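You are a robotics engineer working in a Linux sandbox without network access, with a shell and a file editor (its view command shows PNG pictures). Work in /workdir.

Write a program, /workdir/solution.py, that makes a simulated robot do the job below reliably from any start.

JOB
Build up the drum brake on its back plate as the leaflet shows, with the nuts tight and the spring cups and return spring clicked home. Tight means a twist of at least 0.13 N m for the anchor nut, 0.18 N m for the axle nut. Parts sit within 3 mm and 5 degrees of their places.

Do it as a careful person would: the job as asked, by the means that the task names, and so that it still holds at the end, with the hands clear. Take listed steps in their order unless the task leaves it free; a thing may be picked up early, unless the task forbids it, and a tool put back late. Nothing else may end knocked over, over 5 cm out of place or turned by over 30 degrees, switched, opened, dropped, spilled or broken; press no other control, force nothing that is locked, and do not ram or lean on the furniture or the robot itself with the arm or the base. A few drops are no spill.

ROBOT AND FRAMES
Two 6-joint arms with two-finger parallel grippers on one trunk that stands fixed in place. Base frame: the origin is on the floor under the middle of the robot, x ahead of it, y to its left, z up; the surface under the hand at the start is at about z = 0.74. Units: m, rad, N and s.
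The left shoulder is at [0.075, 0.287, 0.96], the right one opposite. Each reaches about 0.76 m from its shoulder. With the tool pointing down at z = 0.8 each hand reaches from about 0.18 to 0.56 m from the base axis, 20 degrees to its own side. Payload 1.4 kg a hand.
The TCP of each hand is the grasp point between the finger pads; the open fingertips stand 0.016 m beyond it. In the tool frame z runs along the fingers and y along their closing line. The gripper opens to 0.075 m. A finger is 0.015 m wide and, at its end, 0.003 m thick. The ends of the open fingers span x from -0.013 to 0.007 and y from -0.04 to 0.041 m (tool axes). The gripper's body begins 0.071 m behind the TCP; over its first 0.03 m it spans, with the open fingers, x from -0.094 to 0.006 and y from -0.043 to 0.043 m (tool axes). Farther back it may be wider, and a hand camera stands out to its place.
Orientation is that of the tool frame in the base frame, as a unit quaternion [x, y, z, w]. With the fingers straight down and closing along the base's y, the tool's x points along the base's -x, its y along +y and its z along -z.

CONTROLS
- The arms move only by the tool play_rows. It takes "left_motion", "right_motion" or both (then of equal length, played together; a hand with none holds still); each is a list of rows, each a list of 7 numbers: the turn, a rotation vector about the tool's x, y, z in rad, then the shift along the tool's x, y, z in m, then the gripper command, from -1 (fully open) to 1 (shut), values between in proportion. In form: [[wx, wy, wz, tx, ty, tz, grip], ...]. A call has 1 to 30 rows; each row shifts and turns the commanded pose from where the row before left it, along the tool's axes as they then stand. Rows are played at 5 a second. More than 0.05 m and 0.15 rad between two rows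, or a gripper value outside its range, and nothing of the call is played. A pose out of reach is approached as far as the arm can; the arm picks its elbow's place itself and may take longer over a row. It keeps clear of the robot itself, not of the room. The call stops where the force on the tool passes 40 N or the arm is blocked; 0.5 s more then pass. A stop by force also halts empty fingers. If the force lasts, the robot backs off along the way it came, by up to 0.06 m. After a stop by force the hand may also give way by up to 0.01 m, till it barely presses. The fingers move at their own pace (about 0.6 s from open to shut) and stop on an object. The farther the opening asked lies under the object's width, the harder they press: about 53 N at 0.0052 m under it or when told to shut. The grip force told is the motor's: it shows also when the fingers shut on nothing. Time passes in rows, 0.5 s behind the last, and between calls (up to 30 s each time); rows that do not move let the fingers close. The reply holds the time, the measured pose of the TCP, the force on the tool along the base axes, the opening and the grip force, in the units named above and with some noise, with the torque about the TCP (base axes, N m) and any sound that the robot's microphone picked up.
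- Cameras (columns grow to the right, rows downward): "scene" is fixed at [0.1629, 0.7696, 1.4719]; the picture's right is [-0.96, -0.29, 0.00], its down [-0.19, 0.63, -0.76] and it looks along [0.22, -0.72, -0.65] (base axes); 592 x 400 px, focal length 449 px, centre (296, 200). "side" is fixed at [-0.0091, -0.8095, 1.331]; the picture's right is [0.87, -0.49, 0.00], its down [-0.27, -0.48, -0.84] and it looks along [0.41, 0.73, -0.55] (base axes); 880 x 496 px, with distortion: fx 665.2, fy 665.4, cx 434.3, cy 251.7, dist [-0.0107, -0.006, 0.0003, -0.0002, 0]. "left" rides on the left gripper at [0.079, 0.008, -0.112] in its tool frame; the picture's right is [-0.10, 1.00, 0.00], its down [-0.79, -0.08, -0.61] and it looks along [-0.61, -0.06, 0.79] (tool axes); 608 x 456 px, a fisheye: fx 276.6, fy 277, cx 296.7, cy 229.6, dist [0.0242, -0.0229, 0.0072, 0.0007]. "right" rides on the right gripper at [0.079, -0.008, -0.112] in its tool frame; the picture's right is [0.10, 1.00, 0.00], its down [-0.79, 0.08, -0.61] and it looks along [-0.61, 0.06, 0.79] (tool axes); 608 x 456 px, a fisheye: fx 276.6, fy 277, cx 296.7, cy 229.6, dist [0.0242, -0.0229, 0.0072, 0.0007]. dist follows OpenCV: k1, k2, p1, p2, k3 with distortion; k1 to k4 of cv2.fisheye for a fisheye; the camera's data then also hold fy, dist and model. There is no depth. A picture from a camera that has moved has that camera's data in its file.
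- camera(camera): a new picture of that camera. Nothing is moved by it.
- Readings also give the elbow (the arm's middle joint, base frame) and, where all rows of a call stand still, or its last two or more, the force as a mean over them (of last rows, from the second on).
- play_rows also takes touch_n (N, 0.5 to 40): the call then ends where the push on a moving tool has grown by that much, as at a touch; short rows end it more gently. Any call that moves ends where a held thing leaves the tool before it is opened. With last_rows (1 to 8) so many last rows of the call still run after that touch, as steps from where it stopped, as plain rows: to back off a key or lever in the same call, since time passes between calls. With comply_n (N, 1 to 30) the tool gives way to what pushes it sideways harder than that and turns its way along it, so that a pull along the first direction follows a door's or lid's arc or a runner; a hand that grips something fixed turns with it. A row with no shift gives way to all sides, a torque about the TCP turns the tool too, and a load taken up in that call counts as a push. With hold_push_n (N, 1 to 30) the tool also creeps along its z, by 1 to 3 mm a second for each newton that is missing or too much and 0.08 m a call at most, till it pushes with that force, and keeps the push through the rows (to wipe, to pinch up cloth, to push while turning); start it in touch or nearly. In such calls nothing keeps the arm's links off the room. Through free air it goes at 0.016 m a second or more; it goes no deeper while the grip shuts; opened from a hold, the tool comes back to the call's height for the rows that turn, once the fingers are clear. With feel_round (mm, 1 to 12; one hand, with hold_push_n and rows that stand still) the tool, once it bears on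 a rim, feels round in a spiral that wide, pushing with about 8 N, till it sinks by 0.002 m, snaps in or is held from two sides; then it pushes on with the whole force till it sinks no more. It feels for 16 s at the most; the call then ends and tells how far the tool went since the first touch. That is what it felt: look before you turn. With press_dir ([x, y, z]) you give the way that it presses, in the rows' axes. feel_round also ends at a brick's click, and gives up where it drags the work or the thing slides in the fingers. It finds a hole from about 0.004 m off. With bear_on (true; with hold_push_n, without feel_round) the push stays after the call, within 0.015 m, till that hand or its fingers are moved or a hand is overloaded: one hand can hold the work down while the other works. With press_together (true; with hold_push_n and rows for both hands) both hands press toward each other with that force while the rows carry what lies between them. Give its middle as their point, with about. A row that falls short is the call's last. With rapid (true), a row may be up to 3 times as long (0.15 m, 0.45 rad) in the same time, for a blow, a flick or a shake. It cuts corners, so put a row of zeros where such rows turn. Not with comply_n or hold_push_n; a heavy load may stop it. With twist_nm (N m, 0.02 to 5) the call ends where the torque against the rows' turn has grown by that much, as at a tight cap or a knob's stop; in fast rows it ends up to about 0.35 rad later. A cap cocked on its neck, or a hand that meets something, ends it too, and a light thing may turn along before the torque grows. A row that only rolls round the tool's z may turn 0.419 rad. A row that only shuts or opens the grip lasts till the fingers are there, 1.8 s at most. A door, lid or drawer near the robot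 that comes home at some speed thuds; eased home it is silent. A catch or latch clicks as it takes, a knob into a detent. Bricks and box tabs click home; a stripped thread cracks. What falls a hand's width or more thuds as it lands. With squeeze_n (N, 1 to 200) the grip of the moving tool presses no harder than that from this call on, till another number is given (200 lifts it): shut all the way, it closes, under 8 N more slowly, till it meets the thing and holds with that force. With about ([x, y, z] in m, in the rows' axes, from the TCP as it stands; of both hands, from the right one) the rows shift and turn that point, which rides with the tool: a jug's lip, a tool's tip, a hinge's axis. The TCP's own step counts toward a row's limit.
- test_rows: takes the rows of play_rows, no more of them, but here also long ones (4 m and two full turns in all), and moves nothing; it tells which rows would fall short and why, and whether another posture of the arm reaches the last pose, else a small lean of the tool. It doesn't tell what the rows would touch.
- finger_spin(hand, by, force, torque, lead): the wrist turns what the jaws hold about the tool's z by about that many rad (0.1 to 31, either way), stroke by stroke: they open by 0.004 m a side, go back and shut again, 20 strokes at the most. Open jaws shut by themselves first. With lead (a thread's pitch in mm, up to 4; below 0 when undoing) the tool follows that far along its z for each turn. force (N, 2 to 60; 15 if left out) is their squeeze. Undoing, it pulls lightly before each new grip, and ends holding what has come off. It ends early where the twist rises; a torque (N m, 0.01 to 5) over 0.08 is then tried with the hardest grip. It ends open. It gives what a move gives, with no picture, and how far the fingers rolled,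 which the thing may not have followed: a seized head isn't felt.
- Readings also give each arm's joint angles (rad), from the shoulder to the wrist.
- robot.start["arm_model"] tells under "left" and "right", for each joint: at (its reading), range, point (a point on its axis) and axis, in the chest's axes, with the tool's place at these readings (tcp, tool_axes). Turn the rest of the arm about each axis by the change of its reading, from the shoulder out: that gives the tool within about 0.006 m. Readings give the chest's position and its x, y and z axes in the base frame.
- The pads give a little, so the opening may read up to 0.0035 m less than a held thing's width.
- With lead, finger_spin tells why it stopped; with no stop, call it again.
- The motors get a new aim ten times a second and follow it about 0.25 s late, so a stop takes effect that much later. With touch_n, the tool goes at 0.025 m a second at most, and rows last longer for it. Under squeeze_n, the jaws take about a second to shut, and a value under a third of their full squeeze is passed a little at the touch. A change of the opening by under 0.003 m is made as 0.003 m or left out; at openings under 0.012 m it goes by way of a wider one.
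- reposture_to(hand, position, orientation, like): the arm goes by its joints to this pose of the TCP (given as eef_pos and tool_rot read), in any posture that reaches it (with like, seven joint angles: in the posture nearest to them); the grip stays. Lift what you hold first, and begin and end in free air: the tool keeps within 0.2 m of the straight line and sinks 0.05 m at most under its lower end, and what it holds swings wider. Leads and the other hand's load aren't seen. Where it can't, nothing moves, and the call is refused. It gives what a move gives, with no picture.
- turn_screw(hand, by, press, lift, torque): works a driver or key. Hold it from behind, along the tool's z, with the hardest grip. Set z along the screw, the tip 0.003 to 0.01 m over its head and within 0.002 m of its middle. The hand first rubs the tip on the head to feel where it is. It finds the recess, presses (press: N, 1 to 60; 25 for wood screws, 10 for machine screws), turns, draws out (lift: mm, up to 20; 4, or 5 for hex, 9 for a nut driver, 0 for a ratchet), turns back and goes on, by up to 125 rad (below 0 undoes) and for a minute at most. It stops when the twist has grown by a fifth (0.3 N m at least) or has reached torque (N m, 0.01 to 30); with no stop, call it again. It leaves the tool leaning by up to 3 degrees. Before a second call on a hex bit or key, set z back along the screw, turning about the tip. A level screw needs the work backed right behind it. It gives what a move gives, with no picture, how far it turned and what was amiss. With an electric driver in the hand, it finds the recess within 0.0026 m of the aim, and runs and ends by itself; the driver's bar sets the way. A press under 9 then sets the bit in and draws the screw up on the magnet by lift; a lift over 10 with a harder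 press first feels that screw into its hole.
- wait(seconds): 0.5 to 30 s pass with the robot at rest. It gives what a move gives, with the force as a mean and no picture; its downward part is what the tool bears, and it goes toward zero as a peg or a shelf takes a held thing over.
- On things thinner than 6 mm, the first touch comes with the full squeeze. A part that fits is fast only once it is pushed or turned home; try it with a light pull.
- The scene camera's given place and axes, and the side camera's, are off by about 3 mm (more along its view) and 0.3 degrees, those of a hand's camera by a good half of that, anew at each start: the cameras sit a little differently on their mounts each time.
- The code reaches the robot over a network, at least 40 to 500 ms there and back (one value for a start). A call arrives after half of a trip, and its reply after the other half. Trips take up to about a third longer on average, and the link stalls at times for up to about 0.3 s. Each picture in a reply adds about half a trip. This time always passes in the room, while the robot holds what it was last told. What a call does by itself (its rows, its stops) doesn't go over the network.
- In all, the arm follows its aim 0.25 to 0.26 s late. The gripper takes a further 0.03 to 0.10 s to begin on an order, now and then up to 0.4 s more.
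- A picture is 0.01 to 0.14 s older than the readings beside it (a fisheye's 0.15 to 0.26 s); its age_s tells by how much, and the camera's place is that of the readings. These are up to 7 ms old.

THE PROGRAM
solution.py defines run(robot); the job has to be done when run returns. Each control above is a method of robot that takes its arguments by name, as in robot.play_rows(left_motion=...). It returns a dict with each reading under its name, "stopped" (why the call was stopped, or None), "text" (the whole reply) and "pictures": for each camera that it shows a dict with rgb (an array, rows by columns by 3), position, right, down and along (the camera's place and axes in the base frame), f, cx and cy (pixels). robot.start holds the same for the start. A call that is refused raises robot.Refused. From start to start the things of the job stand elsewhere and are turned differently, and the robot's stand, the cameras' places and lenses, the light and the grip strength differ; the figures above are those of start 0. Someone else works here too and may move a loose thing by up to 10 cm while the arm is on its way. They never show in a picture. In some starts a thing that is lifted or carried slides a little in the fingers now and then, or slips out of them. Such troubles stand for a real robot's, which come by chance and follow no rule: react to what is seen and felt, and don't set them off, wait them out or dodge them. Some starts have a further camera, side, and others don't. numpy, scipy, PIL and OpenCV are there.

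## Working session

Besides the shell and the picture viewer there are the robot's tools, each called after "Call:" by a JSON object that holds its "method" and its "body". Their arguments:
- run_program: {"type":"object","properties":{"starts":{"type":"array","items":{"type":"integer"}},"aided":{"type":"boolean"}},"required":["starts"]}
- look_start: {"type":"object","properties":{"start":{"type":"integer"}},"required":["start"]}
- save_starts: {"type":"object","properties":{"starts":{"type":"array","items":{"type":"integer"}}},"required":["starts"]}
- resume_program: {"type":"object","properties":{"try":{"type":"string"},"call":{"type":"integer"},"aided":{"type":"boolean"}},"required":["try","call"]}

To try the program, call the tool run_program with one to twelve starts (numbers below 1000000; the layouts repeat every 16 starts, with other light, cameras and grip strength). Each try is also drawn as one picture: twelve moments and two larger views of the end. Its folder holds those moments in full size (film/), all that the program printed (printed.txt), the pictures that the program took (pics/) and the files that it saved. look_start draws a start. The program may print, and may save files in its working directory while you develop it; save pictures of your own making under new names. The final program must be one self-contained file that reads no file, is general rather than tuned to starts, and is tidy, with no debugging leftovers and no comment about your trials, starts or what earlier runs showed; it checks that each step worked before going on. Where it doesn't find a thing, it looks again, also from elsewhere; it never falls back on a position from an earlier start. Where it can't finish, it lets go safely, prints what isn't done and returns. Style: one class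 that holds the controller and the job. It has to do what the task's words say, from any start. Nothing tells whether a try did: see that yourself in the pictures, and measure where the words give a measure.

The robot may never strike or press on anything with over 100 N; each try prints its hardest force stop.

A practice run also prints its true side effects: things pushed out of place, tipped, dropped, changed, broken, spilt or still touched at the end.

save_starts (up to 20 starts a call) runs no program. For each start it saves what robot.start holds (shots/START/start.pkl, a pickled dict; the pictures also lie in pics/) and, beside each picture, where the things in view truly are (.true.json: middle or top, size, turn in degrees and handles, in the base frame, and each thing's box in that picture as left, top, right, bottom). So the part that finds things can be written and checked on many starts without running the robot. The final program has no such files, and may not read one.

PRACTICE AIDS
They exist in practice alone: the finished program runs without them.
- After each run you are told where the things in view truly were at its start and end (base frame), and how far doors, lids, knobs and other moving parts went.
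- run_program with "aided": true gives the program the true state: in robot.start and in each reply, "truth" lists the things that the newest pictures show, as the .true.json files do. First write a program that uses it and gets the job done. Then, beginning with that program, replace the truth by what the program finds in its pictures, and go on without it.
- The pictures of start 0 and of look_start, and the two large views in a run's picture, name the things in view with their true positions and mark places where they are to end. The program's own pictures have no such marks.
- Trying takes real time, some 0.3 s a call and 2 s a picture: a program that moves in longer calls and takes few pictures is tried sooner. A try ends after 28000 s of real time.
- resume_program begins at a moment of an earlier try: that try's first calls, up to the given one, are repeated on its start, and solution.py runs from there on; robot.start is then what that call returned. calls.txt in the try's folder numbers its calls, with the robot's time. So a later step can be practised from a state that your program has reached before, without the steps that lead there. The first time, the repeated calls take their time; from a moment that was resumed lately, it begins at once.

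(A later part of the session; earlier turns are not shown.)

```bash
cd /workdir; cat src/00_head.py src/05_class.py src/10_geom.py src/15_shapes.py
```

```text
"""Builds up the drum brake on its back plate with two soft arms and their hand cameras."""
from itertools import chain, islice
from types import SimpleNamespace as Record

import cv2
import numpy as np
from scipy.spatial.transform import Rotation

MM = 0.001
DEG = np.pi / 180
HANDS = ("left", "right")
SIDE = {"left": -1, "right": 1}
UP = np.array([0.0, 0.0, 1.0])
DOWN = np.diag([-1.0, 1.0, -1.0])

# The arm: joint limits, the dead band that friction gives each joint, and the signs of the dither that beats it.
JOINT_LOW = np.array([-2.583, -1.535, 0.46, -1.535, 0.035, -2.059])
JOINT_HIGH = np.array([3.019, 2.059, 3.054, 1.535, 3.106, 2.059])
JOINT_MIDDLE = np.array([0.3, 0.7, 1.5, 1.0, 1.57, 0.0])
PLAY = np.array([0.45, 1.5, 0.9, 0.8, 0.8, 0.8]) * DEG
DITHER = np.array([0.55, 1.7, -1.25, 0.85, 0.85, 0.9]) * DEG
WRIST_TO_TCP = np.array([0.044, 0.0, 0.1663])
FULL_OPENING = 0.075
CAMERA_MOUNT = {"left": (0.079, 0.008, -0.1118, -0.4964, -0.5470, 1.6018),
                "right": (0.079, -0.008, -0.1118, -0.5345, -0.4838, 1.4152)}

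# A finger in the tool frame, in mm: along z, the span in x and the thickness; and its two outlines as the camera sees them.
FINGER = np.array([[16, -6, 5.5, 3], [10, -10, 6.5, 3.5], [0, -17, 7, 5], [-10, -24, 8, 6.5], [-30, -38, 9, 13],
                   [-45, -52, 10, 20], [-62, -90, 11, 28]])
FINGER_LINES = (((-0.5, -0.3, 16.4), (-7.5, 0, 13.9), (-13.5, -0.5, 4.9), (-33.5, -0.4, -25.1)),
                ((3.5, 4.7, 14.9), (6.5, 5, -0.1), (7.5, 5.6, -10.1), (8, 8.5, -20.1), (8.5, 12.2, -30.1), (9.5, 17.2, -45.1)))

# Hand stances: x, y toward the hand's own side, z, heading toward that side and tilt (degrees).
PARKED = (0.3, 0.4, 0.98, 15, 5)
SURVEY = ((0.3, 0.44, 0.95, 10, 3), (0.3, 0.26, 0.95, -10, 3), (0.3, 0.07, 0.95, -25, 5), (0.43, 0.07, 0.95, -25, 18),
          (0.45, 0.25, 0.95, -20, 14), (0.45, 0.43, 0.95, 15, 16), (0.57, 0.41, 0.95, 5, 33), (0.57, 0.25, 0.95, -10, 32),
          (0.54, 0.08, 0.95, -20, 35))

TABLE_GUESS = 0.74
PLATE_HEIGHT = 0.052
BOARD_HEIGHT = 0.012
WORK_AREA = (0.17, 0.85, -0.65, 0.65)
MAP_CELL = 0.002
BLOB_FLOOR = 0.15

# Places on the plate, the left shoe and the left board, in mm.
SIDES = (1, -1)
ANCHOR_PIN = (-80, 24)
STEADY_PIN = (0, 88)
ROLLER_PIN = (81.9, 22.3)
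SPRING_POST = (45.5, 71.8)
CAM_HOLE = (82, 0)
CAMSHAFT_HOLDER = (60.2, 15.3)
SPRING_BLOCKS = (-138.4, 0, 16)
RING_RISE = 5.4

# Each kind of part: how many, its colour, its order of symmetry about z (0: round), whether either end may be up,
# and the tilts (degrees, about its y) at which it lies still.
KINDS = {name: Record(count=count, colour=colour, order=order, reversible=reversible, rests=rests)
         for name, count, colour, order, reversible, rests in (
             ("anchor bush", 2, "brass", 0, True, (0, 90)),
             ("cam bush", 1, "brass", 0, False, (0, 180, 75)),
             ("left shoe", 1, "grey", 1, False, (0,)),
             ("right shoe", 1, "grey", 1, False, (0,)),
             ("camshaft", 1, "grey", 2, False, (0, 180, 86)),
             ("roller", 2, "grey", 0, True, (0, 90)),
             ("link", 1, "grey", 2, True, (0,)),
             ("anchor nut", 2, "grey", 6, True, (0, 90)),
             ("steady spring", 2, "blue", 0, True, (0, 90)),
             ("cup", 2, "grey", 0, False, (0, 180, 90)),
             ("return spring", 1, "red", 2, False, (0, 75, 180)),
             ("hub", 1, "grey", 0, False, (0,)),
             ("washer", 1, "grey", 0, True, (0,)),
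             ("axle nut", 1, "brass", 6, True, (0, 90)))}
LARGE = ("left shoe", "right shoe", "hub", "return spring", "link", "camshaft")

# Where each kind can be pinched, in mm: the point, a direction, the width, and whether the fingers close along
# that direction or anywhere across it.
X, Y, Z = np.eye(3)
ALONG, ACROSS = True, False
FLATS = [(np.cos(angle), np.sin(angle), 0) for angle in np.arange(0, 180, 60) * DEG]
WALL = [np.array([np.cos(angle), np.sin(angle), 0]) for angle in np.array([84, 90, 96]) * DEG]
PINCHES = {
    "anchor bush": [((0, 0, 10.5), Z, 17, ACROSS), ((0, 0, 9.5), Z, 19, ALONG)],
    "cam bush": [((0, 0, 19.5), Z, 28, ACROSS), ((0, 0, 7), Z, 18.8, ACROSS), ((0, 0, 10.5), Z, 21, ALONG)],
    "left shoe": [(110.75 * way + 27 * Z, way, 7.5, ALONG) for way in WALL],
    "right shoe": [(-110.75 * way + 27 * Z, way, 7.5, ALONG) for way in WALL],
    "camshaft": [((0, 0, 46), X, 18.6, ALONG), ((0, 0, 44), Y, 42, ALONG), ((0, 0, 15), Z, 13, ACROSS)],
    "roller": [((0, 0, 9), Z, 20.7, ACROSS), ((0, 0, 7), Z, 14, ALONG)],
    "link": [((0, 0, 3.5), X, 24, ALONG)],
    "anchor nut": [((0, 0, 6), way, 16.8, ALONG) for way in FLATS] + [((0, 0, 4.9), Y, 19.4, ALONG), ((0, 0, 4.9), Z, 9.8, ALONG)],
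    "steady spring": [((0, 0, 8), Z, 15.6, ACROSS)],
    "cup": [((0, 0, 5), Z, 18.8, ACROSS), ((0, 0, 4.6), Z, 9.2, ALONG)],
    "return spring": [((0, y, 0), Y, 12.8, ACROSS) for y in (0, 16, -16, 30, -30)],
    "hub": [((0, 0, 41), Z, 46.6, ACROSS)],
    "washer": [((0, 0, 3), Z, 36, ACROSS)],
    "axle nut": [((0, 0, 7.5), way, 24, ALONG) for way in FLATS] + [((0, 0, 6.5), Y, 27.7, ALONG), ((0, 0, 6.5), Z, 13, ALONG)]}
PAD = np.array([0, 0, 10.5 * MM])
TILTS = np.arange(-40, 61, 5) * DEG

EDGE_FLOOR = 2.5
GRAIN_FLOOR = 5.0
EDGE_NOISE = 0.7


class BrakeBuilder:
    """Controller and job: sees the parts, plans the grips and builds up the brake."""

    def __init__(self, robot):
        self.robot = robot
        self.hands = [self.make_hand(name) for name in HANDS]
        self.take_reply(robot.start)
        self.shapes = self.make_shapes()
        self.plate = Record(kind="plate", shape=self.shapes["plate"], pose=self.frame((0.5, 0, TABLE_GUESS + PLATE_HEIGHT)))
        self.plate_guess = self.plate.pose[:3, 3].copy()
        self.boards, self.loose, self.mounted, self.sightings = [], [], [], []

    # ------------------------------------------------------------------ frames and shapes

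    @staticmethod
    def frame(position=(0, 0, 0), turn=(0, 0, 0)):
        """A 4 x 4 pose from a position and a rotation vector or matrix."""
        pose = np.eye(4)
        turn = np.array(turn, float)
        pose[:3, :3] = turn if turn.ndim == 2 else cv2.Rodrigues(turn)[0]
        pose[:3, 3] = position
        return pose

    @staticmethod
    def inverse(pose):
        back = np.eye(4)
        back[:3, :3] = pose[:3, :3].T
        back[:3, 3] = -pose[:3, 3] @ pose[:3, :3]
        return back

    @staticmethod
    def carry(pose, points):
        return np.asarray(points) @ pose[:3, :3].T + pose[:3, 3]

    @staticmethod
    def twist(pose):
        """Shift and rotation vector of a pose, as six numbers."""
        return np.r_[pose[:3, 3], Rotation.from_matrix(pose[:3, :3]).as_rotvec()]

    @staticmethod
    def arc(radius, start=0.0, end=360.0, at=(0, 0)):
        """Points of an arc; lengths in mm, angles in degrees."""
        count = int(np.clip(abs(end - start) * DEG * radius / 1.2, abs(end - start) / 15, abs(end - start) / 1.5))
        angles = np.linspace(start, end, count + 1, endpoint=abs(end - start) < 360) * DEG
        return np.c_[np.cos(angles), np.sin(angles)] * radius + at

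    @staticmethod
    def prism(outline, low, high, *holes):
        """An upright prism (given in mm) with its outlines and a table of signed distances."""
        size = np.ptp(outline, axis=0).max() * MM
        loops = []
        for loop in (outline, *holes):
            loop = np.array(loop, float) * MM
            ahead = np.roll(loop, -1, axis=0)
            pieces = np.ceil(np.linalg.norm(ahead - loop, axis=1) / max(1.5 * MM, size / 70)).astype(int)
            loop = np.vstack([np.linspace(a, b, n, endpoint=False) for a, b, n in zip(loop, ahead, pieces)])
            area = cv2.contourArea(loop.astype(np.float32), True)
            loops.append(loop if (area > 0) == (not loops) else loop[::-1])
        cell = max(0.15 * MM, size / 450)
        margin = min(size, 20 * MM)
        corner = loops[0].min(0) - margin
        columns, rows = ((loops[0].max(0) + margin - corner) / cell).astype(int) + 1
        inside = np.zeros((rows, columns), np.uint8)
        cv2.fillPoly(inside, [np.round((loop - corner) / cell * 16).astype(np.int32) for loop in loops], 1, shift=4)
        table = (cv2.distanceTransform(1 - inside, cv2.DIST_L2, 5)
                 - np.maximum(cv2.distanceTransform(inside, cv2.DIST_L2, 5) - 1, 0)) * cell
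        middle = (loops[0].min(0) + loops[0].max(0)) / 2
        return Record(loops=loops, low=low * MM, high=high * MM, cell=cell, corner=corner, table=table.astype(np.float16),
                      middle=middle, radius=np.linalg.norm(loops[0] - middle, axis=1).max())

    def tube(self, outer, low, high, bore=0.0, at=(0, 0)):
        return self.prism(self.arc(outer / 2, at=at), low, high, *([self.arc(bore / 2, at=at)] if bore else []))

    @staticmethod
    def shape(*prisms):
        """A rigid shape of prisms, with all their outline segments in flat arrays."""
        starts, ends, spans, follows = [], [], [], []
        for prism in prisms:
            for loop in prism.loops:
                follows.append(np.roll(np.arange(len(loop)), -1) + sum(map(len, starts)))
                starts.append(loop)
                ends.append(np.roll(loop, -1, axis=0))
                spans.append(np.tile([prism.low, prism.high], (len(loop), 1)))
        starts, ends, spans = np.vstack(starts), np.vstack(ends), np.vstack(spans)
        along = (ends - starts) / np.linalg.norm(ends - starts, axis=1, keepdims=True)
        balls = np.vstack([np.c_[ends, spans[:, level], np.zeros(len(ends))] for level in (0, 1)])
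        low, high = balls[:, :3].min(0), balls[:, :3].max(0)
        return Record(prisms=prisms, middles=(starts + ends) / 2, ends=ends, along=along, spans=spans, balls=balls,
                      follows=np.concatenate(follows), low=low, high=high, centre=(low + high) / 2)

    @staticmethod
    def rods(*lines):
        """A shape of round rods, each given in mm as its radius and the points that it runs through."""
        balls, directions = [], []
        for radius, line in lines:
            for a, b in zip(np.array(line[:-1]) * MM, np.array(line[1:]) * MM):
                length = np.linalg.norm(b - a)
                count = int(np.ceil(length / (1.5 * MM)))
                balls.append(np.c_[a + np.outer((np.arange(count) + 0.5) / count, b - a), np.full(count, radius * MM)])
                directions.append(np.tile((b - a) / length, (count, 1)))
        balls = np.vstack(balls)
        low, high = (balls[:, :3] - balls[:, 3:]).min(0), (balls[:, :3] + balls[:, 3:]).max(0)
        return Record(prisms=(), balls=balls, directions=np.vstack(directions), low=low, high=high, centre=(low + high) / 2)

    @staticmethod
    def outline_distance(prism, points):
        """Signed distance of points from a prism's outline, seen along its axis."""
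        cells = (points[..., :2] - prism.corner) / prism.cell
        kept = np.clip(cells, 0, np.array(prism.table.shape[::-1]) - 1)
        index = (kept + 0.5).astype(int)
        near = prism.table[index[..., 1], index[..., 0]].astype(float)
        beyond = np.hypot(*np.moveaxis(cells - kept, -1, 0)) * prism.cell
        far = np.hypot(*np.moveaxis(points[..., :2] - prism.middle, -1, 0)) - prism.radius
        return np.where(beyond > 0, np.maximum(np.hypot(near, beyond), far), near)

    def distance(self, bodies, points, limit=0.03):
        """Signed distance of each point from the nearest of the bodies, up to a limit."""
        flat = points.reshape(-1, 3)
        nearest = np.full(len(flat), limit)
        for body in bodies:
            local = self.carry(self.inverse(body.pose), flat)
            close = np.flatnonzero(np.all((local > body.shape.low - limit) & (local < body.shape.high + limit), axis=1))
            if len(close):
                local = local[close]
                for ball in () if body.shape.prisms else body.shape.balls[::2]:
                    nearest[close] = np.minimum(nearest[close], np.linalg.norm(local - ball[:3], axis=1) - ball[3])
                for prism in body.shape.prisms:
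                    across = self.outline_distance(prism, local)
                    along = np.maximum(prism.low - local[:, 2], local[:, 2] - prism.high)
                    gap = np.hypot(np.maximum(across, 0), np.maximum(along, 0)) + np.minimum(np.maximum(across, along), 0)
                    nearest[close] = np.minimum(nearest[close], gap)
        return nearest.reshape(points.shape[:-1])

    def hidden(self, bodies, points, eye):
        """Which points the bodies hide from the eye."""
        covered = np.zeros(len(points), bool)
        steps = np.array([0.04, 0.2, 0.35, 0.5, 0.65, 0.8, 0.96])
        for body in bodies:
            back = self.inverse(body.pose)
            local = self.carry(back, points)
            ray = self.carry(back, eye) - local + 1e-9
            flat = (ray[:, :2] ** 2).sum(1)
            for prism in body.shape.prisms:
                offset = prism.middle - local[:, :2]
                mid = (offset * ray[:, :2]).sum(1) / flat
                half = np.sqrt(np.maximum(mid ** 2 - ((offset ** 2).sum(1) - prism.radius ** 2) / flat, 0))
                levels = (np.array([[prism.low + 0.1 * MM], [prism.high - 0.1 * MM]]) - local[:, 2]) / ray[:, 2]
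                enter = np.maximum(np.maximum(levels.min(0), mid - half), 0)
                leave = np.minimum(np.minimum(levels.max(0), mid + half), 1)
                hit = np.flatnonzero((leave > enter) & ~covered)
                if len(hit):
                    share = enter[hit, None] + (leave - enter)[hit, None] * steps
                    samples = local[hit, None] + ray[hit, None] * share[..., None]
                    covered[hit] = self.outline_distance(prism, samples).min(1) < -0.1 * MM - prism.cell
        return covered

    def contour(self, body, eye):
        """A body's edges and silhouettes that face the eye: points, directions and ways to the nearer twin edge."""
        shape, turn = body.shape, body.pose[:3, :3].T
        local = self.carry(self.inverse(body.pose), eye)
        if not shape.prisms:
            aside = np.cross(shape.directions, local - shape.balls[:, :3])
            aside *= shape.balls[:, 3:] / np.linalg.norm(aside, axis=1, keepdims=True)
            points = np.vstack([shape.balls[:, :3] + aside, shape.balls[:, :3] - aside])
            return self.carry(body.pose, points), np.tile(shape.directions @ turn, (2, 1)), np.zeros_like(points)
        sight = local[:2] - shape.middles
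        facing = sight[:, 0] * shape.along[:, 1] > sight[:, 1] * shape.along[:, 0]
        points, directions, twins = [], [], []
        for level, exposed in ((0, local[2] < shape.spans[:, 0]), (1, local[2] > shape.spans[:, 1])):
            seen = np.flatnonzero(facing | exposed)
            twins.append(np.outer((shape.spans[seen, 1 - level] - shape.spans[seen, level]) * ~exposed[seen], UP))
            points.append(np.c_[shape.middles[seen], shape.spans[seen, level]])
            directions.append(np.c_[shape.along[seen], np.zeros(len(seen))])
        for index in np.flatnonzero(facing != facing[shape.follows]):
            low, high = shape.spans[index]
            count = max(1, int((high - low) / (1.5 * MM)))
            heights = low + (np.arange(count) + 0.5) * (high - low) / count
            points.append(np.c_[np.tile(shape.ends[index], (count, 1)), heights])
            directions.append(np.tile(UP, (count, 1)))
            twins.append(np.zeros((count, 3)))
        return self.carry(body.pose, np.vstack(points)), np.vstack(directions) @ turn, np.vstack(twins) @ turn

    @staticmethod
    def box(x0, x1, y0, y1):
        return np.array([(x0, y0), (x1, y0), (x1, y1), (x0, y1)], float)

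    def nut_shape(self, flats, height, bore):
        corners = np.arange(30, 360, 60) * DEG
        return self.shape(self.prism(np.c_[np.cos(corners), np.sin(corners)] * flats / 3 ** 0.5, 0, height, self.arc(bore / 2)))

    def shoe_shape(self, side):
        """A shoe about the plate's middle: web, rim, lining, roller pin and spring post."""
        arc, prism, mirror = self.arc, self.prism, np.array([1, side])
        eye, hole, nose, post = np.array([ANCHOR_PIN, STEADY_PIN, ROLLER_PIN, SPRING_POST])
        web = np.vstack([arc(72, 33, 148), arc(16.6, -10, -180, eye), arc(107, 148, 32), arc(11, 0, -132, nose)])
        rim = np.vstack([arc(110, 32, 148), arc(107, 148, 32)])
        lining = np.vstack([arc(114.5, 37.6, 142.4), arc(110, 142.4, 37.6)])
        return self.shape(prism(web * mirror, 15, 19, arc(9.25, at=eye) * mirror, arc(4.3, at=hole) * mirror),
                          prism(rim * mirror, 0, 34), prism(lining * mirror, 0, 34),
                          self.tube(7.8, 19, 31.5, at=nose * mirror), self.tube(4.6, 19, 28.5, at=post * mirror))

    def return_spring_shape(self):
        """The coil along y, and the wires and rings that run on from its top."""
        reach, ring = SPRING_POST[1], np.c_[self.arc(5.4, 0, 359), np.full(len(self.arc(5.4, 0, 359)), RING_RISE)]
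        wires = [[(0, 41 * side, RING_RISE), (0, (reach - 5.4) * side, RING_RISE)] for side in SIDES]
        rings = [ring + [0, reach * side, 0] for side in SIDES]
        return self.rods((6.4, [(0, -40, 0), (0, 40, 0)]), *[(1.05, line) for line in wires + rings])

    def make_shapes(self):
        """The things of the job, in mm, each as it stands when mounted."""
        tube, prism, shape, arc, box = self.tube, self.prism, self.shape, self.arc, self.box
        anchors, steadies = ([np.multiply(pin, (1, side)) for side in SIDES] for pin in (ANCHOR_PIN, STEADY_PIN))
        head = np.array([(9.3, -21), (9.3, 7.9), (5.7, 16), (-1, 20.4)])
        slab = prism(box(-165, 165, -120, 120), -12, 0)
        return {
            "plate": shape(prism(arc(122), -4, 0, arc(10, at=CAM_HOLE)), tube(60, 0, 4.2), tube(33.3, 4.2, 26),
                           tube(20, 26, 74), tube(16, 74, 96), *[tube(10, 0, 20, at=pin) for pin in anchors],
                           *[tube(9.5, 20, 36, at=pin) for pin in anchors], *[tube(6, 0, 40, at=pin) for pin in steadies]),
            "stand": shape(prism(box(-95, 95, -95, 95), -52, -4)),
            "leaflet": shape(*[prism(box(210 + 0.55 * z, 370, -215, 215), z - 52, z - 22) for z in range(0, 280, 30)]),
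            "left board": shape(slab, tube(30.7, 0, 16, 15.3, CAMSHAFT_HOLDER), tube(36, 0, 7, 21, (-83.2, 88.5)),
                                *[prism(box(-150.4, -126.4, y - 10, y + 10), 0, 16) for y in (-72.5, 72.5)],
                                *[prism(box(-97, -66, y - 3, y + 3), 0, 8) for y in (-55, -75)]),
            "right board": shape(slab, *[prism(box(-125, -94, y - 2, y + 2), 0, 8) for y in (52, 76)]),
            "anchor bush": shape(tube(17, 0, 19, 11.4)),
            "cam bush": shape(tube(18.8, 0, 17, 14.6), tube(28, 17, 21, 14.6)),
            "left shoe": self.shoe_shape(1),
            "right shoe": self.shoe_shape(-1),
            "camshaft": shape(tube(13, 0, 24.4), tube(17.2, 24.4, 36), prism(np.vstack([head, -head]), 36, 50)),
            "roller": shape(tube(20.7, 0, 14, 9.7)),
            "link": shape(prism(np.vstack([arc(12, 0, 180, (0, 24)), arc(12, 180, 360, (0, -24))]), 0, 5,
                                arc(5.8, at=(0, 24)), arc(5.8, at=(0, -24)))),
            "anchor nut": self.nut_shape(16.8, 9.8, 11.2),
            "steady spring": shape(tube(15.6, 0, 12.6, 12)),
            "cup": shape(tube(18.8, 0, 9.2, 14.8), tube(17.5, -0.3, 3.2, 7)),
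            "return spring": self.return_spring_shape(),
            "hub": shape(tube(46.6, 0, 20), tube(96, 20, 29), tube(46.6, 29, 52, 38), tube(38, 29, 52, 25.2), tube(25.2, 0, 52, 21.6)),
            "washer": shape(tube(36, 0, 4.2, 18.1)),
            "axle nut": self.nut_shape(24, 13, 17.2),
        }
```

```bash
cd /workdir; cat src/20_vision.py src/30_arm.py
```

```text
    # ------------------------------------------------------------------ pictures

    @staticmethod
    def lens_project(lens, points):
        """Pixels of points that are given in a camera's frame."""
        x, y, z = np.moveaxis(points, -1, 0)
        k = lens.dist
        if lens.fisheye:
            r = np.hypot(x, y) + 1e-12
            angle = np.arctan2(r, z)
            s = np.minimum(angle * angle, 2.5)
            gain = angle * (1 + s * (k[0] + s * (k[1] + s * (k[2] + s * k[3])))) / r
            u, v = x * gain, y * gain
        else:
            a, b = x / np.maximum(z, 1e-3), y / np.maximum(z, 1e-3)
            s = np.minimum(a * a + b * b, 1.0)
            gain = 1 + s * (k[0] + s * (k[1] + s * k[4]))
            u = a * gain + 2 * k[2] * a * b + k[3] * (s + 2 * a * a)
            v = b * gain + k[2] * (s + 2 * b * b) + 2 * k[3] * a * b
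        return np.stack([lens.fx * u + lens.cx, lens.fy * v + lens.cy], -1)

    def project(self, view, points):
        return self.lens_project(view.lens, self.carry(self.inverse(view.pose), points))

    @staticmethod
    def sight_lines(view, pixels):
        """The directions in which a hand's camera sees pixels."""
        lens, k = view.lens, view.lens.dist
        flat = (pixels - [lens.cx, lens.cy]) / [lens.fx, lens.fy]
        angle = bent = np.linalg.norm(flat, axis=-1, keepdims=True) + 1e-9
        for _ in range(3):
            angle = bent / np.polyval([k[3], k[2], k[1], k[0], 1], angle ** 2)
        return np.concatenate([flat / bent * np.sin(angle), np.cos(angle)], -1) @ view.pose[:3, :3].T

    def make_view(self, picture):
        """A picture with its lens, its given pose and its fields of edge strength and direction."""
        lens = Record(fx=picture["f"], fy=picture.get("fy", picture["f"]), cx=picture["cx"], cy=picture["cy"],
                      dist=np.r_[picture.get("dist", []), np.zeros(5)], fisheye=picture.get("model") == "fisheye")
        left, _, right = np.linalg.svd(np.array([picture["right"], picture["down"], picture["along"]], float).T)
        rgb = np.ascontiguousarray(picture["rgb"][..., :3], np.uint8)
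        free = np.zeros(rgb.shape[:2], np.uint8)
        free[3:-3, 3:-3] = 1
        if lens.fisheye:
            rows, columns = np.indices(free.shape)
            free[np.hypot((columns - lens.cx) / lens.fx, (rows - lens.cy) / lens.fy) > 1.06] = 0
        return Record(rgb=rgb, lens=lens, pose=self.frame(picture["position"], left @ right), free=free, fields=None)

    @staticmethod
    def edge_fields(view):
        """Per pixel: colour structure tensor and slope of the light; edge direction (angle doubled) times clarity."""
        if view.fields is None:
            rgb = view.rgb.astype(np.float32)
            light, tone = (cv2.GaussianBlur(image, (0, 0), 0.6) for image in ((rgb / 255) ** 2.2, np.sqrt(rgb + 12) * 20))
            slope = np.sqrt((cv2.Scharr(light, -1, 1, 0) ** 2 + cv2.Scharr(light, -1, 0, 1) ** 2).sum(2))
            gx, gy = cv2.Scharr(tone, -1, 1, 0) / 32, cv2.Scharr(tone, -1, 0, 1) / 32
            xx, yy, xy = (gx * gx).mean(2), (gy * gy).mean(2), (gx * gy).mean(2)
            tensor = np.dstack([xx + yy, xx - yy, 2 * xy, slope])
            crest = (slope / (cv2.dilate(slope, np.ones((3, 3))) + 1e-6)) ** 2
            crest *= np.clip(5 * (1 - cv2.GaussianBlur(slope, (0, 0), 2.5) / (slope + 1e-6)), 0, 1)
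            clarity = crest * view.free / (tensor[..., 0] + GRAIN_FLOOR ** 2)
            view.fields = Record(tensor=tensor, direction=tensor[..., 1:3] * clarity[..., None])
        return view.fields

    @staticmethod
    def sample(image, pixels, mode=cv2.INTER_LINEAR):
        flat = pixels.reshape(-1, 2).astype(np.float32)
        padded = np.zeros((len(flat) // 512 + 1, 512, 2), np.float32)
        padded.reshape(-1, 2)[:len(flat)] = flat
        values = cv2.remap(image, padded, None, mode).reshape(-1, *image.shape[2:])
        return values[:len(flat)].reshape(pixels.shape[:-1] + image.shape[2:])

    def visible_edges(self, view, bodies, others=()):
        """The edge points of the bodies that the view should show, with their pixels and normals."""
        eye = view.pose[:3, 3]
        contours = [self.contour(body, eye) for body in bodies]
        points, directions, twins = (np.concatenate(column) for column in zip(*contours))
        pixels = self.project(view, points)
        keep = np.flatnonzero(self.sample(view.free, pixels, cv2.INTER_NEAREST))
        keep = keep[~self.hidden([*bodies, *others], points[keep], eye)]
        along = self.project(view, points[keep] + directions[keep] * 0.1 * MM) - pixels[keep]
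        length = np.linalg.norm(along, axis=1) + 1e-9
        normals = np.c_[along[:, 1], -along[:, 0]] / length[:, None]
        apart = np.abs(((self.project(view, points[keep] + twins[keep]) - pixels[keep]) * normals).sum(1))
        distinct = np.where(twins[keep].any(1), np.clip((apart - 2) / 4, 0, 0.7), 1)
        return Record(points=points[keep], pixels=pixels[keep], normals=normals, weights=np.minimum(length * 6, 1) * distinct)

    def edge_support(self, view, edges, shifts=((0, 0),), blur=0.0):
        """How well the picture bears out each edge point (-1 to 1), for each shift in pixels."""
        field = self.edge_fields(view).direction
        if blur:
            field = cv2.GaussianBlur(field, (0, 0), blur)
        values = self.sample(field, edges.pixels + np.asarray(shifts, float)[:, None])
        nx, ny = edges.normals.T
        return values[..., 0] * (nx * nx - ny * ny) + values[..., 1] * 2 * nx * ny

    def edge_offsets(self, view, edges, reach):
        """For each edge point the way along its normal to the likeliest edge in the picture, and its worth."""
        steps = np.arange(-np.ceil(2 * reach + 1), np.ceil(2 * reach + 1) + 0.1, 0.5)
        pixels = edges.pixels[:, None] + edges.normals[:, None] * steps[:, None]
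        tensor = self.sample(self.edge_fields(view).tensor, pixels, cv2.INTER_CUBIC)
        nx, ny = edges.normals.T[..., None]
        aligned = tensor[..., 1] * (nx * nx - ny * ny) + tensor[..., 2] * 2 * nx * ny
        before, here, after = tensor[:, :-2, 3], tensor[:, 1:-1, 3], tensor[:, 2:, 3]
        worth = (np.maximum(aligned, 0) / (np.abs(tensor[..., 0]) + EDGE_FLOOR ** 2))[:, 1:-1] ** 2
        worth *= (here >= before) & (here > after) & (self.sample(view.free, pixels[:, 1:-1], cv2.INTER_NEAREST) > 0)
        best = np.argmax(worth * np.abs(tensor[:, 1:-1, 0]) ** 0.15 * np.exp(-0.5 * (steps[1:-1] / reach) ** 2), axis=1)
        pick = np.arange(len(best)), best
        bend = np.minimum(before[pick] - 2 * here[pick] + after[pick], -1e-9)
        fine = np.clip(0.25 * (before[pick] - after[pick]) / bend, -0.25, 0.25)
        return steps[1:-1][best] + fine, worth[pick] * edges.weights

    def edge_slopes(self, view, edges, pivot):
        """How each edge point moves along its normal as the bodies shift and turn in the pivot's axes."""
        gradient = np.stack([((self.project(view, edges.points + axis * 1e-5) - edges.pixels) * edges.normals).sum(1)
                             for axis in pivot[:3, :3].T], 1) / 1e-5
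        return np.c_[gradient, np.cross(self.carry(self.inverse(pivot), edges.points), gradient)]

    def fit(self, bodies, views, pivot, spread, reaches=(3, 2, 1.2, 0.8), others=(), start=np.zeros(6)):
        """The rigid move of the bodies, about the pivot and within its spread, that best fits the views.

        Its score is the mean support of the edges, averaged with that in the direction where it is poorest."""
        prior = np.diag(1 / np.maximum(spread, 1e-6) ** 2)
        state, back = np.array(start, float), self.inverse(pivot)
        for reach in (*reaches, None):
            moved_pivot = pivot @ self.frame(state[:3], state[3:])
            move = moved_pivot @ back
            moved = [Record(shape=body.shape, pose=move @ body.pose) for body in bodies]
            edges = [self.visible_edges(view, moved, others) for view in views]
            axes = self.frame(moved_pivot[:3, 3], pivot[:3, :3])
            slopes = np.vstack([self.edge_slopes(*pair, axes) for pair in zip(views, edges)])
            if reach is None:
                break
            offsets, worth = np.hstack([self.edge_offsets(*pair, reach) for pair in zip(views, edges)])
            step = np.zeros(6)
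            for scale in (reach, reach * 0.6, reach * 0.45):
                weights = worth / (1 + ((offsets - slopes @ step) / scale) ** 2) ** 2 / EDGE_NOISE ** 2
                information = slopes.T @ (slopes * weights[:, None])
                step = np.linalg.solve(information + prior, slopes.T @ (weights * offsets) - prior @ state)
            state = state + step
        support = np.concatenate([self.edge_support(*pair)[0] for pair in zip(views, edges)])
        weights = np.concatenate([edge.weights for edge in edges])
        bearings = np.arctan2(slopes[:, 1], slopes[:, 0]) - np.arange(0, np.pi, np.pi / 6)[:, None]
        facing = weights * np.cos(bearings) ** 4
        score = (support @ weights / (weights.sum() + 8) + (facing @ support / (facing.sum(1) + 3)).min()) / 2
        return Record(move=move, state=state, information=information, amount=weights.sum(), score=score)

    def best_shifts(self, view, edges, span, count=1):
        """The shifts in pixels, within a span, at which the edges match the picture best."""
        step = max(1.0, span / 14)
        line = np.arange(-span, span + 0.1, step)
        shifts = np.stack(np.meshgrid(line, line), -1)
        scores = (self.edge_support(view, edges, shifts.reshape(-1, 2), 0.7 * step) @ edges.weights).reshape(len(line), -1)
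        peaks = np.argwhere(scores >= cv2.dilate(scores, np.ones((3, 3))))
        peaks = sorted(map(tuple, peaks), key=lambda peak: -scores[peak])[:count]
        return [(scores[peak], shifts[peak]) for peak in peaks]

    # ------------------------------------------------------------------ the arms

    @staticmethod
    def spin(axis, angles):
        """Rotation matrices about one coordinate axis."""
        i, j = (axis + 1) % 3, (axis + 2) % 3
        turn = np.zeros(np.shape(angles) + (3, 3))
        turn[..., axis, axis] = 1
        turn[..., i, i] = turn[..., j, j] = np.cos(angles)
        turn[..., j, i] = np.sin(angles)
        turn[..., i, j] = -np.sin(angles)
        return turn

    @staticmethod
    def frames(positions, turns):
        poses = np.zeros(np.broadcast_shapes(np.shape(positions)[:-1], turns.shape[:-2]) + (4, 4))
        poses[..., :3, :3], poses[..., :3, 3], poses[..., 3, 3] = turns, positions, 1
        return poses

    def tool_turn(self, heading, tilt):
        """The tool's axes with the fingers leaning from straight down toward a heading, and closing level."""
        return self.spin(2, heading) @ self.spin(1, -np.asarray(tilt)) @ DOWN

    def linkage(self, hand, joints):
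        """The tool's pose, the elbow and the two wrist points for joint angles."""
        q = np.moveaxis(joints, -1, 0)
        yaw = self.spin(2, hand.side * q[0])
        forearm = yaw @ self.spin(1, q[1] + q[2] - np.pi / 2)
        wrist = yaw @ self.spin(1, q[1] + q[2] + q[3] - np.pi)
        elbow = hand.shoulder + yaw @ [0.02, 0, 0] + yaw @ self.spin(1, q[1]) @ [0, 0, 0.264]
        pitch_point = elbow + forearm @ [0.245, 0, 0.06]
        roll_point = pitch_point + wrist @ [0, 0, -0.074]
        turn = wrist @ self.spin(0, hand.side * (np.pi / 2 - q[4])) @ self.spin(2, -hand.side * q[5]) @ DOWN
        return self.frames(roll_point + turn @ WRIST_TO_TCP, turn), elbow, pitch_point, roll_point

    def forward(self, hand, joints):
        return self.linkage(hand, joints)[0]

    def solve(self, hand, poses):
        """Joint angles for tool poses; a pose out of reach gives a stretched arm, which is past a limit."""
        wrist = poses[..., :3, 3] - poses[..., :3, :3] @ WRIST_TO_TCP - hand.shoulder
        yaw = np.arctan2(wrist[..., 1], wrist[..., 0])
        rest = self.spin(2, -yaw) @ poses[..., :3, :3] @ DOWN
        pitch = np.arctan2(rest[..., 0, 2], rest[..., 2, 2])
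        lean = -np.arcsin(np.clip(rest[..., 1, 2], -1, 1))
        roll = np.arctan2(rest[..., 1, 0], rest[..., 1, 1])
        out = np.hypot(wrist[..., 0], wrist[..., 1]) - 0.02 + 0.074 * np.sin(pitch)
        up = wrist[..., 2] + 0.074 * np.cos(pitch)
        upper, fore = 0.264, np.hypot(0.245, 0.06)
        bend = np.arccos(np.clip((out ** 2 + up ** 2 - upper ** 2 - fore ** 2) / (2 * upper * fore), -1, 1))
        lift = np.arctan2(out, up) - np.arctan2(fore * np.sin(bend), upper + fore * np.cos(bend))
        elbow = bend + np.arctan2(0.06, 0.245)
        return np.stack([hand.side * yaw, lift, elbow, pitch - lift - elbow + np.pi, np.pi / 2 - hand.side * lean,
                         -hand.side * roll], -1)

    @staticmethod
    def slack(joints):
        """How far, in rad, joint angles stay inside their limits."""
        return np.minimum(joints - JOINT_LOW, JOINT_HIGH - joints).min(-1)

    @staticmethod
    def joint_error(model, joints, lag=0.0):
        """True minus read joint angles: offset, a share that grows with the angle, and backlash."""
        return model[:6] + model[6:12] * (joints - JOINT_MIDDLE) + model[12:18] * lag

    def true_joints(self, hand):
        return hand.joints + self.joint_error(hand.model, hand.joints, hand.lag) + hand.local

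    def tool_pose(self, hand):
        return self.forward(hand, self.true_joints(hand))

    def aim_for(self, hand, joints):
        """The readings at which the arm truly has these joint angles."""
        return joints - self.joint_error(hand.model, joints - hand.model[:6]) - hand.local

    def make_hand(self, name):
        mount = self.frame(CAMERA_MOUNT[name][:3], CAMERA_MOUNT[name][3:])
        side = -8 * SIDE[name]
        balls = [(x, y, -77, 14) for x in np.linspace(-81, -8, 5) for y in (-30, -10, 10, 30)]
        balls += [(1, y, z, 4.5) for y in np.linspace(-39, 39, 9) for z in (-68, -86)]
        balls += [(x, y, -68, 4.5) for x in np.linspace(-90, -9, 9) for y in (-39, 39)]
        balls += [(-44, 0, z, 32) for z in (-105, -128, -150, -175)] + [(x, side, -124, 4.5) for x in np.linspace(-10, 70, 11)]
        balls += [(87, side, -122, 14)] + [(87 + x, side + y, z - 122, 6) for x, z in ((11, -2), (2, 11)) for y in (-8, 8)]
        return Record(balls=np.array(balls) * MM, name=name, side=SIDE[name], shoulder=np.array([0.06, -0.3 * SIDE[name], 0.96]), given_mount=mount,
                      mount=mount, model=np.zeros(18), local=np.zeros(6), joints=None, command=None, lag=np.zeros(6),
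                      opening=FULL_OPENING, width=FULL_OPENING, held=None, grip=None, grasp=None, hold=0.0)

    def take_reply(self, reply, lost=()):
        """Keeps the readings of a reply; the hands in lost no longer know their commanded pose."""
        self.reply = reply
        for hand in self.hands:
            pose = self.frame(reply[hand.name + "_eef_pos"], Rotation.from_quat(reply[hand.name + "_tool_rot"]).as_matrix())
            hand.joints, hand.width = self.solve(hand, pose), reply[hand.name + "_grip_width"]
            if hand.command is None or any(hand is other for other in lost):
                hand.command = hand.joints
            hand.lag = np.clip((hand.command - hand.joints) / PLAY, -1, 1)

    def play(self, *tracks, **options):
        """Plays (hand, commanded joint angles per row) tracks together; tells whether they ran to their end."""
        tracks = [(hand, self.within_row_limits(hand, path)) for hand, path in tracks]
        count = max(len(path) for _, path in tracks)
        for first in range(0, count, 30):
            motions = {}
            for hand, path in tracks:
                path = np.array([hand.command] + [path[min(i, len(path) - 1)] for i in range(first, min(first + 30, count))])
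                poses = self.forward(hand, path)
                steps = [self.twist(self.inverse(a) @ b) for a, b in zip(poses, poses[1:])]
                grip = 1 - 2 * hand.opening / FULL_OPENING
                motions[hand.name + "_motion"] = [np.r_[step[3:], step[:3], grip].round(7).tolist() for step in steps]
                hand.command = path[-1]
            reply = self.robot.play_rows(**motions, **options)
            self.take_reply(reply, [hand for hand, _ in tracks] if reply["stopped"] else ())
            if reply["stopped"]:
                self.note("stopped", reply["stopped"])  #dev
                return False
        return True

    def spaced(self, hand, corners, pace=1.0):
        """Rows along straight joint moves through the corners, at a share of the top pace."""
        dense = np.vstack([corners[:1]] + [np.linspace(a, b, 21)[1:] for a, b in zip(corners, corners[1:])])
        poses = self.forward(hand, dense)
        shifts = np.linalg.norm(np.diff(poses[:, :3, 3], axis=0), axis=1) / 0.042
        turns = np.linalg.norm(np.diff(poses[:, :3, :3], axis=0), axis=(1, 2)) / np.sqrt(2) / 0.125
        bends = np.abs(np.diff(dense, axis=0)).max(1) / 0.16
        way = np.r_[0, np.cumsum(np.maximum.reduce([shifts, turns, bends]) / pace + 1e-9)]
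        marks = np.linspace(0, way[-1], int(np.ceil(way[-1])) + 1)[1:]
        return np.stack([np.interp(marks, way, column) for column in dense.T], 1)

    @staticmethod
    def shaken(rows, first, last):
        """The rows with a dither on top, whose size (in dead bands) goes from first to last, and a plain row to end."""
        beats = np.arange(len(rows)) // 2
        size = np.linspace(first, last, beats[-1] + 1)[beats] * (-1.0) ** beats
        return np.vstack([rows + size[:, None] * DITHER, rows[-1:]])

    def settle(self, hand, pose, tolerance=2.5 * MM, lead=None):
        """Goes to a pose in free air and shakes the friction out of the joints, again if it rests too far off."""
        goal = self.aim_for(hand, self.solve(hand, pose))
        lead = self.spaced(hand, [hand.command, goal], 0.5) if lead is None else lead
        for size in (1.45, 1.35, 1.35, 1.6):
            if not self.play((hand, np.vstack([lead, self.shaken(np.tile(goal, (14, 1)), size, 0.65)]))):
                return
            hand.command = goal + 0.75 * (hand.joints - goal)
            hand.lag, lead = (hand.command - hand.joints) / PLAY, goal[None]
            miss = self.carry(self.tool_pose(hand), PAD) - self.carry(pose, PAD)
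            self.note("settle", hand.name, (hand.joints - goal) / DEG, miss / MM)  #dev
            if np.linalg.norm(miss * [1, 1, 0.7]) < tolerance:
                return

    def set_opening(self, hand, opening, **options):
        hand.opening = float(np.clip(opening, 0, FULL_OPENING))
        self.play((hand, [hand.command]), **options)

    def finger_balls(self, opening):
        """Balls (x, y, z, radius) in the tool frame that fill the fingers."""
        balls = []
        for z in (14.5, 11.5, 8, 4, -1, -7, -14, -23, -34, -46, -57):
            low, high, thick = (np.interp(-z, -FINGER[:, 0], FINGER[:, k]) for k in (1, 2, 3))
            for x in np.linspace(low + thick / 2, min(high, 6) - thick / 2, int((high - low) / (thick * 0.7 + 1)) + 1):
                balls += [(x, side * (opening / MM + thick) / 2, z, thick / 2) for side in (1, -1)]
        return np.array(balls) * MM

    def look(self, hand):
        """A picture from a hand's camera, with the pose that the arm's model gives it and the gripper masked out."""
        view = self.make_view(self.robot.camera(camera=hand.name)["pictures"][hand.name])
        view.hand, view.joints, view.lag, view.width = hand, hand.joints, hand.lag, hand.width
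        view.pose = self.tool_pose(hand) @ hand.mount
        view.lit = view.free.copy()
        self.mask_gripper(view)
        self.keep(view)  #dev
        return view

    def mask_gripper(self, view):
        back = self.inverse(view.hand.mount)
        corners = np.array([[(x, y, z) for x in (low, high) for y in (-0.5, thick)] for z, low, high, thick in FINGER]) * MM
        pieces = [(corners[k:k + 2].reshape(-1, 3) + [0, view.width / 2, 0]) * [1, side, 1]
                  for k in range(len(FINGER) - 1) for side in (1, -1)]
        grid = np.meshgrid(np.linspace(-0.095, 0.012, 5), np.linspace(-0.05, 0.05, 7), (-0.06, -0.2))
        mask = np.zeros_like(view.lit)
        for piece in (*pieces, np.stack(grid, -1).reshape(-1, 3)):
            pixels = self.lens_project(view.lens, self.carry(back, piece))
            cv2.fillPoly(mask, [cv2.convexHull(np.round(pixels).astype(np.int32))], 1)
        view.free, view.fields = view.lit & (1 - cv2.dilate(mask, np.ones((5, 5)))), None
```

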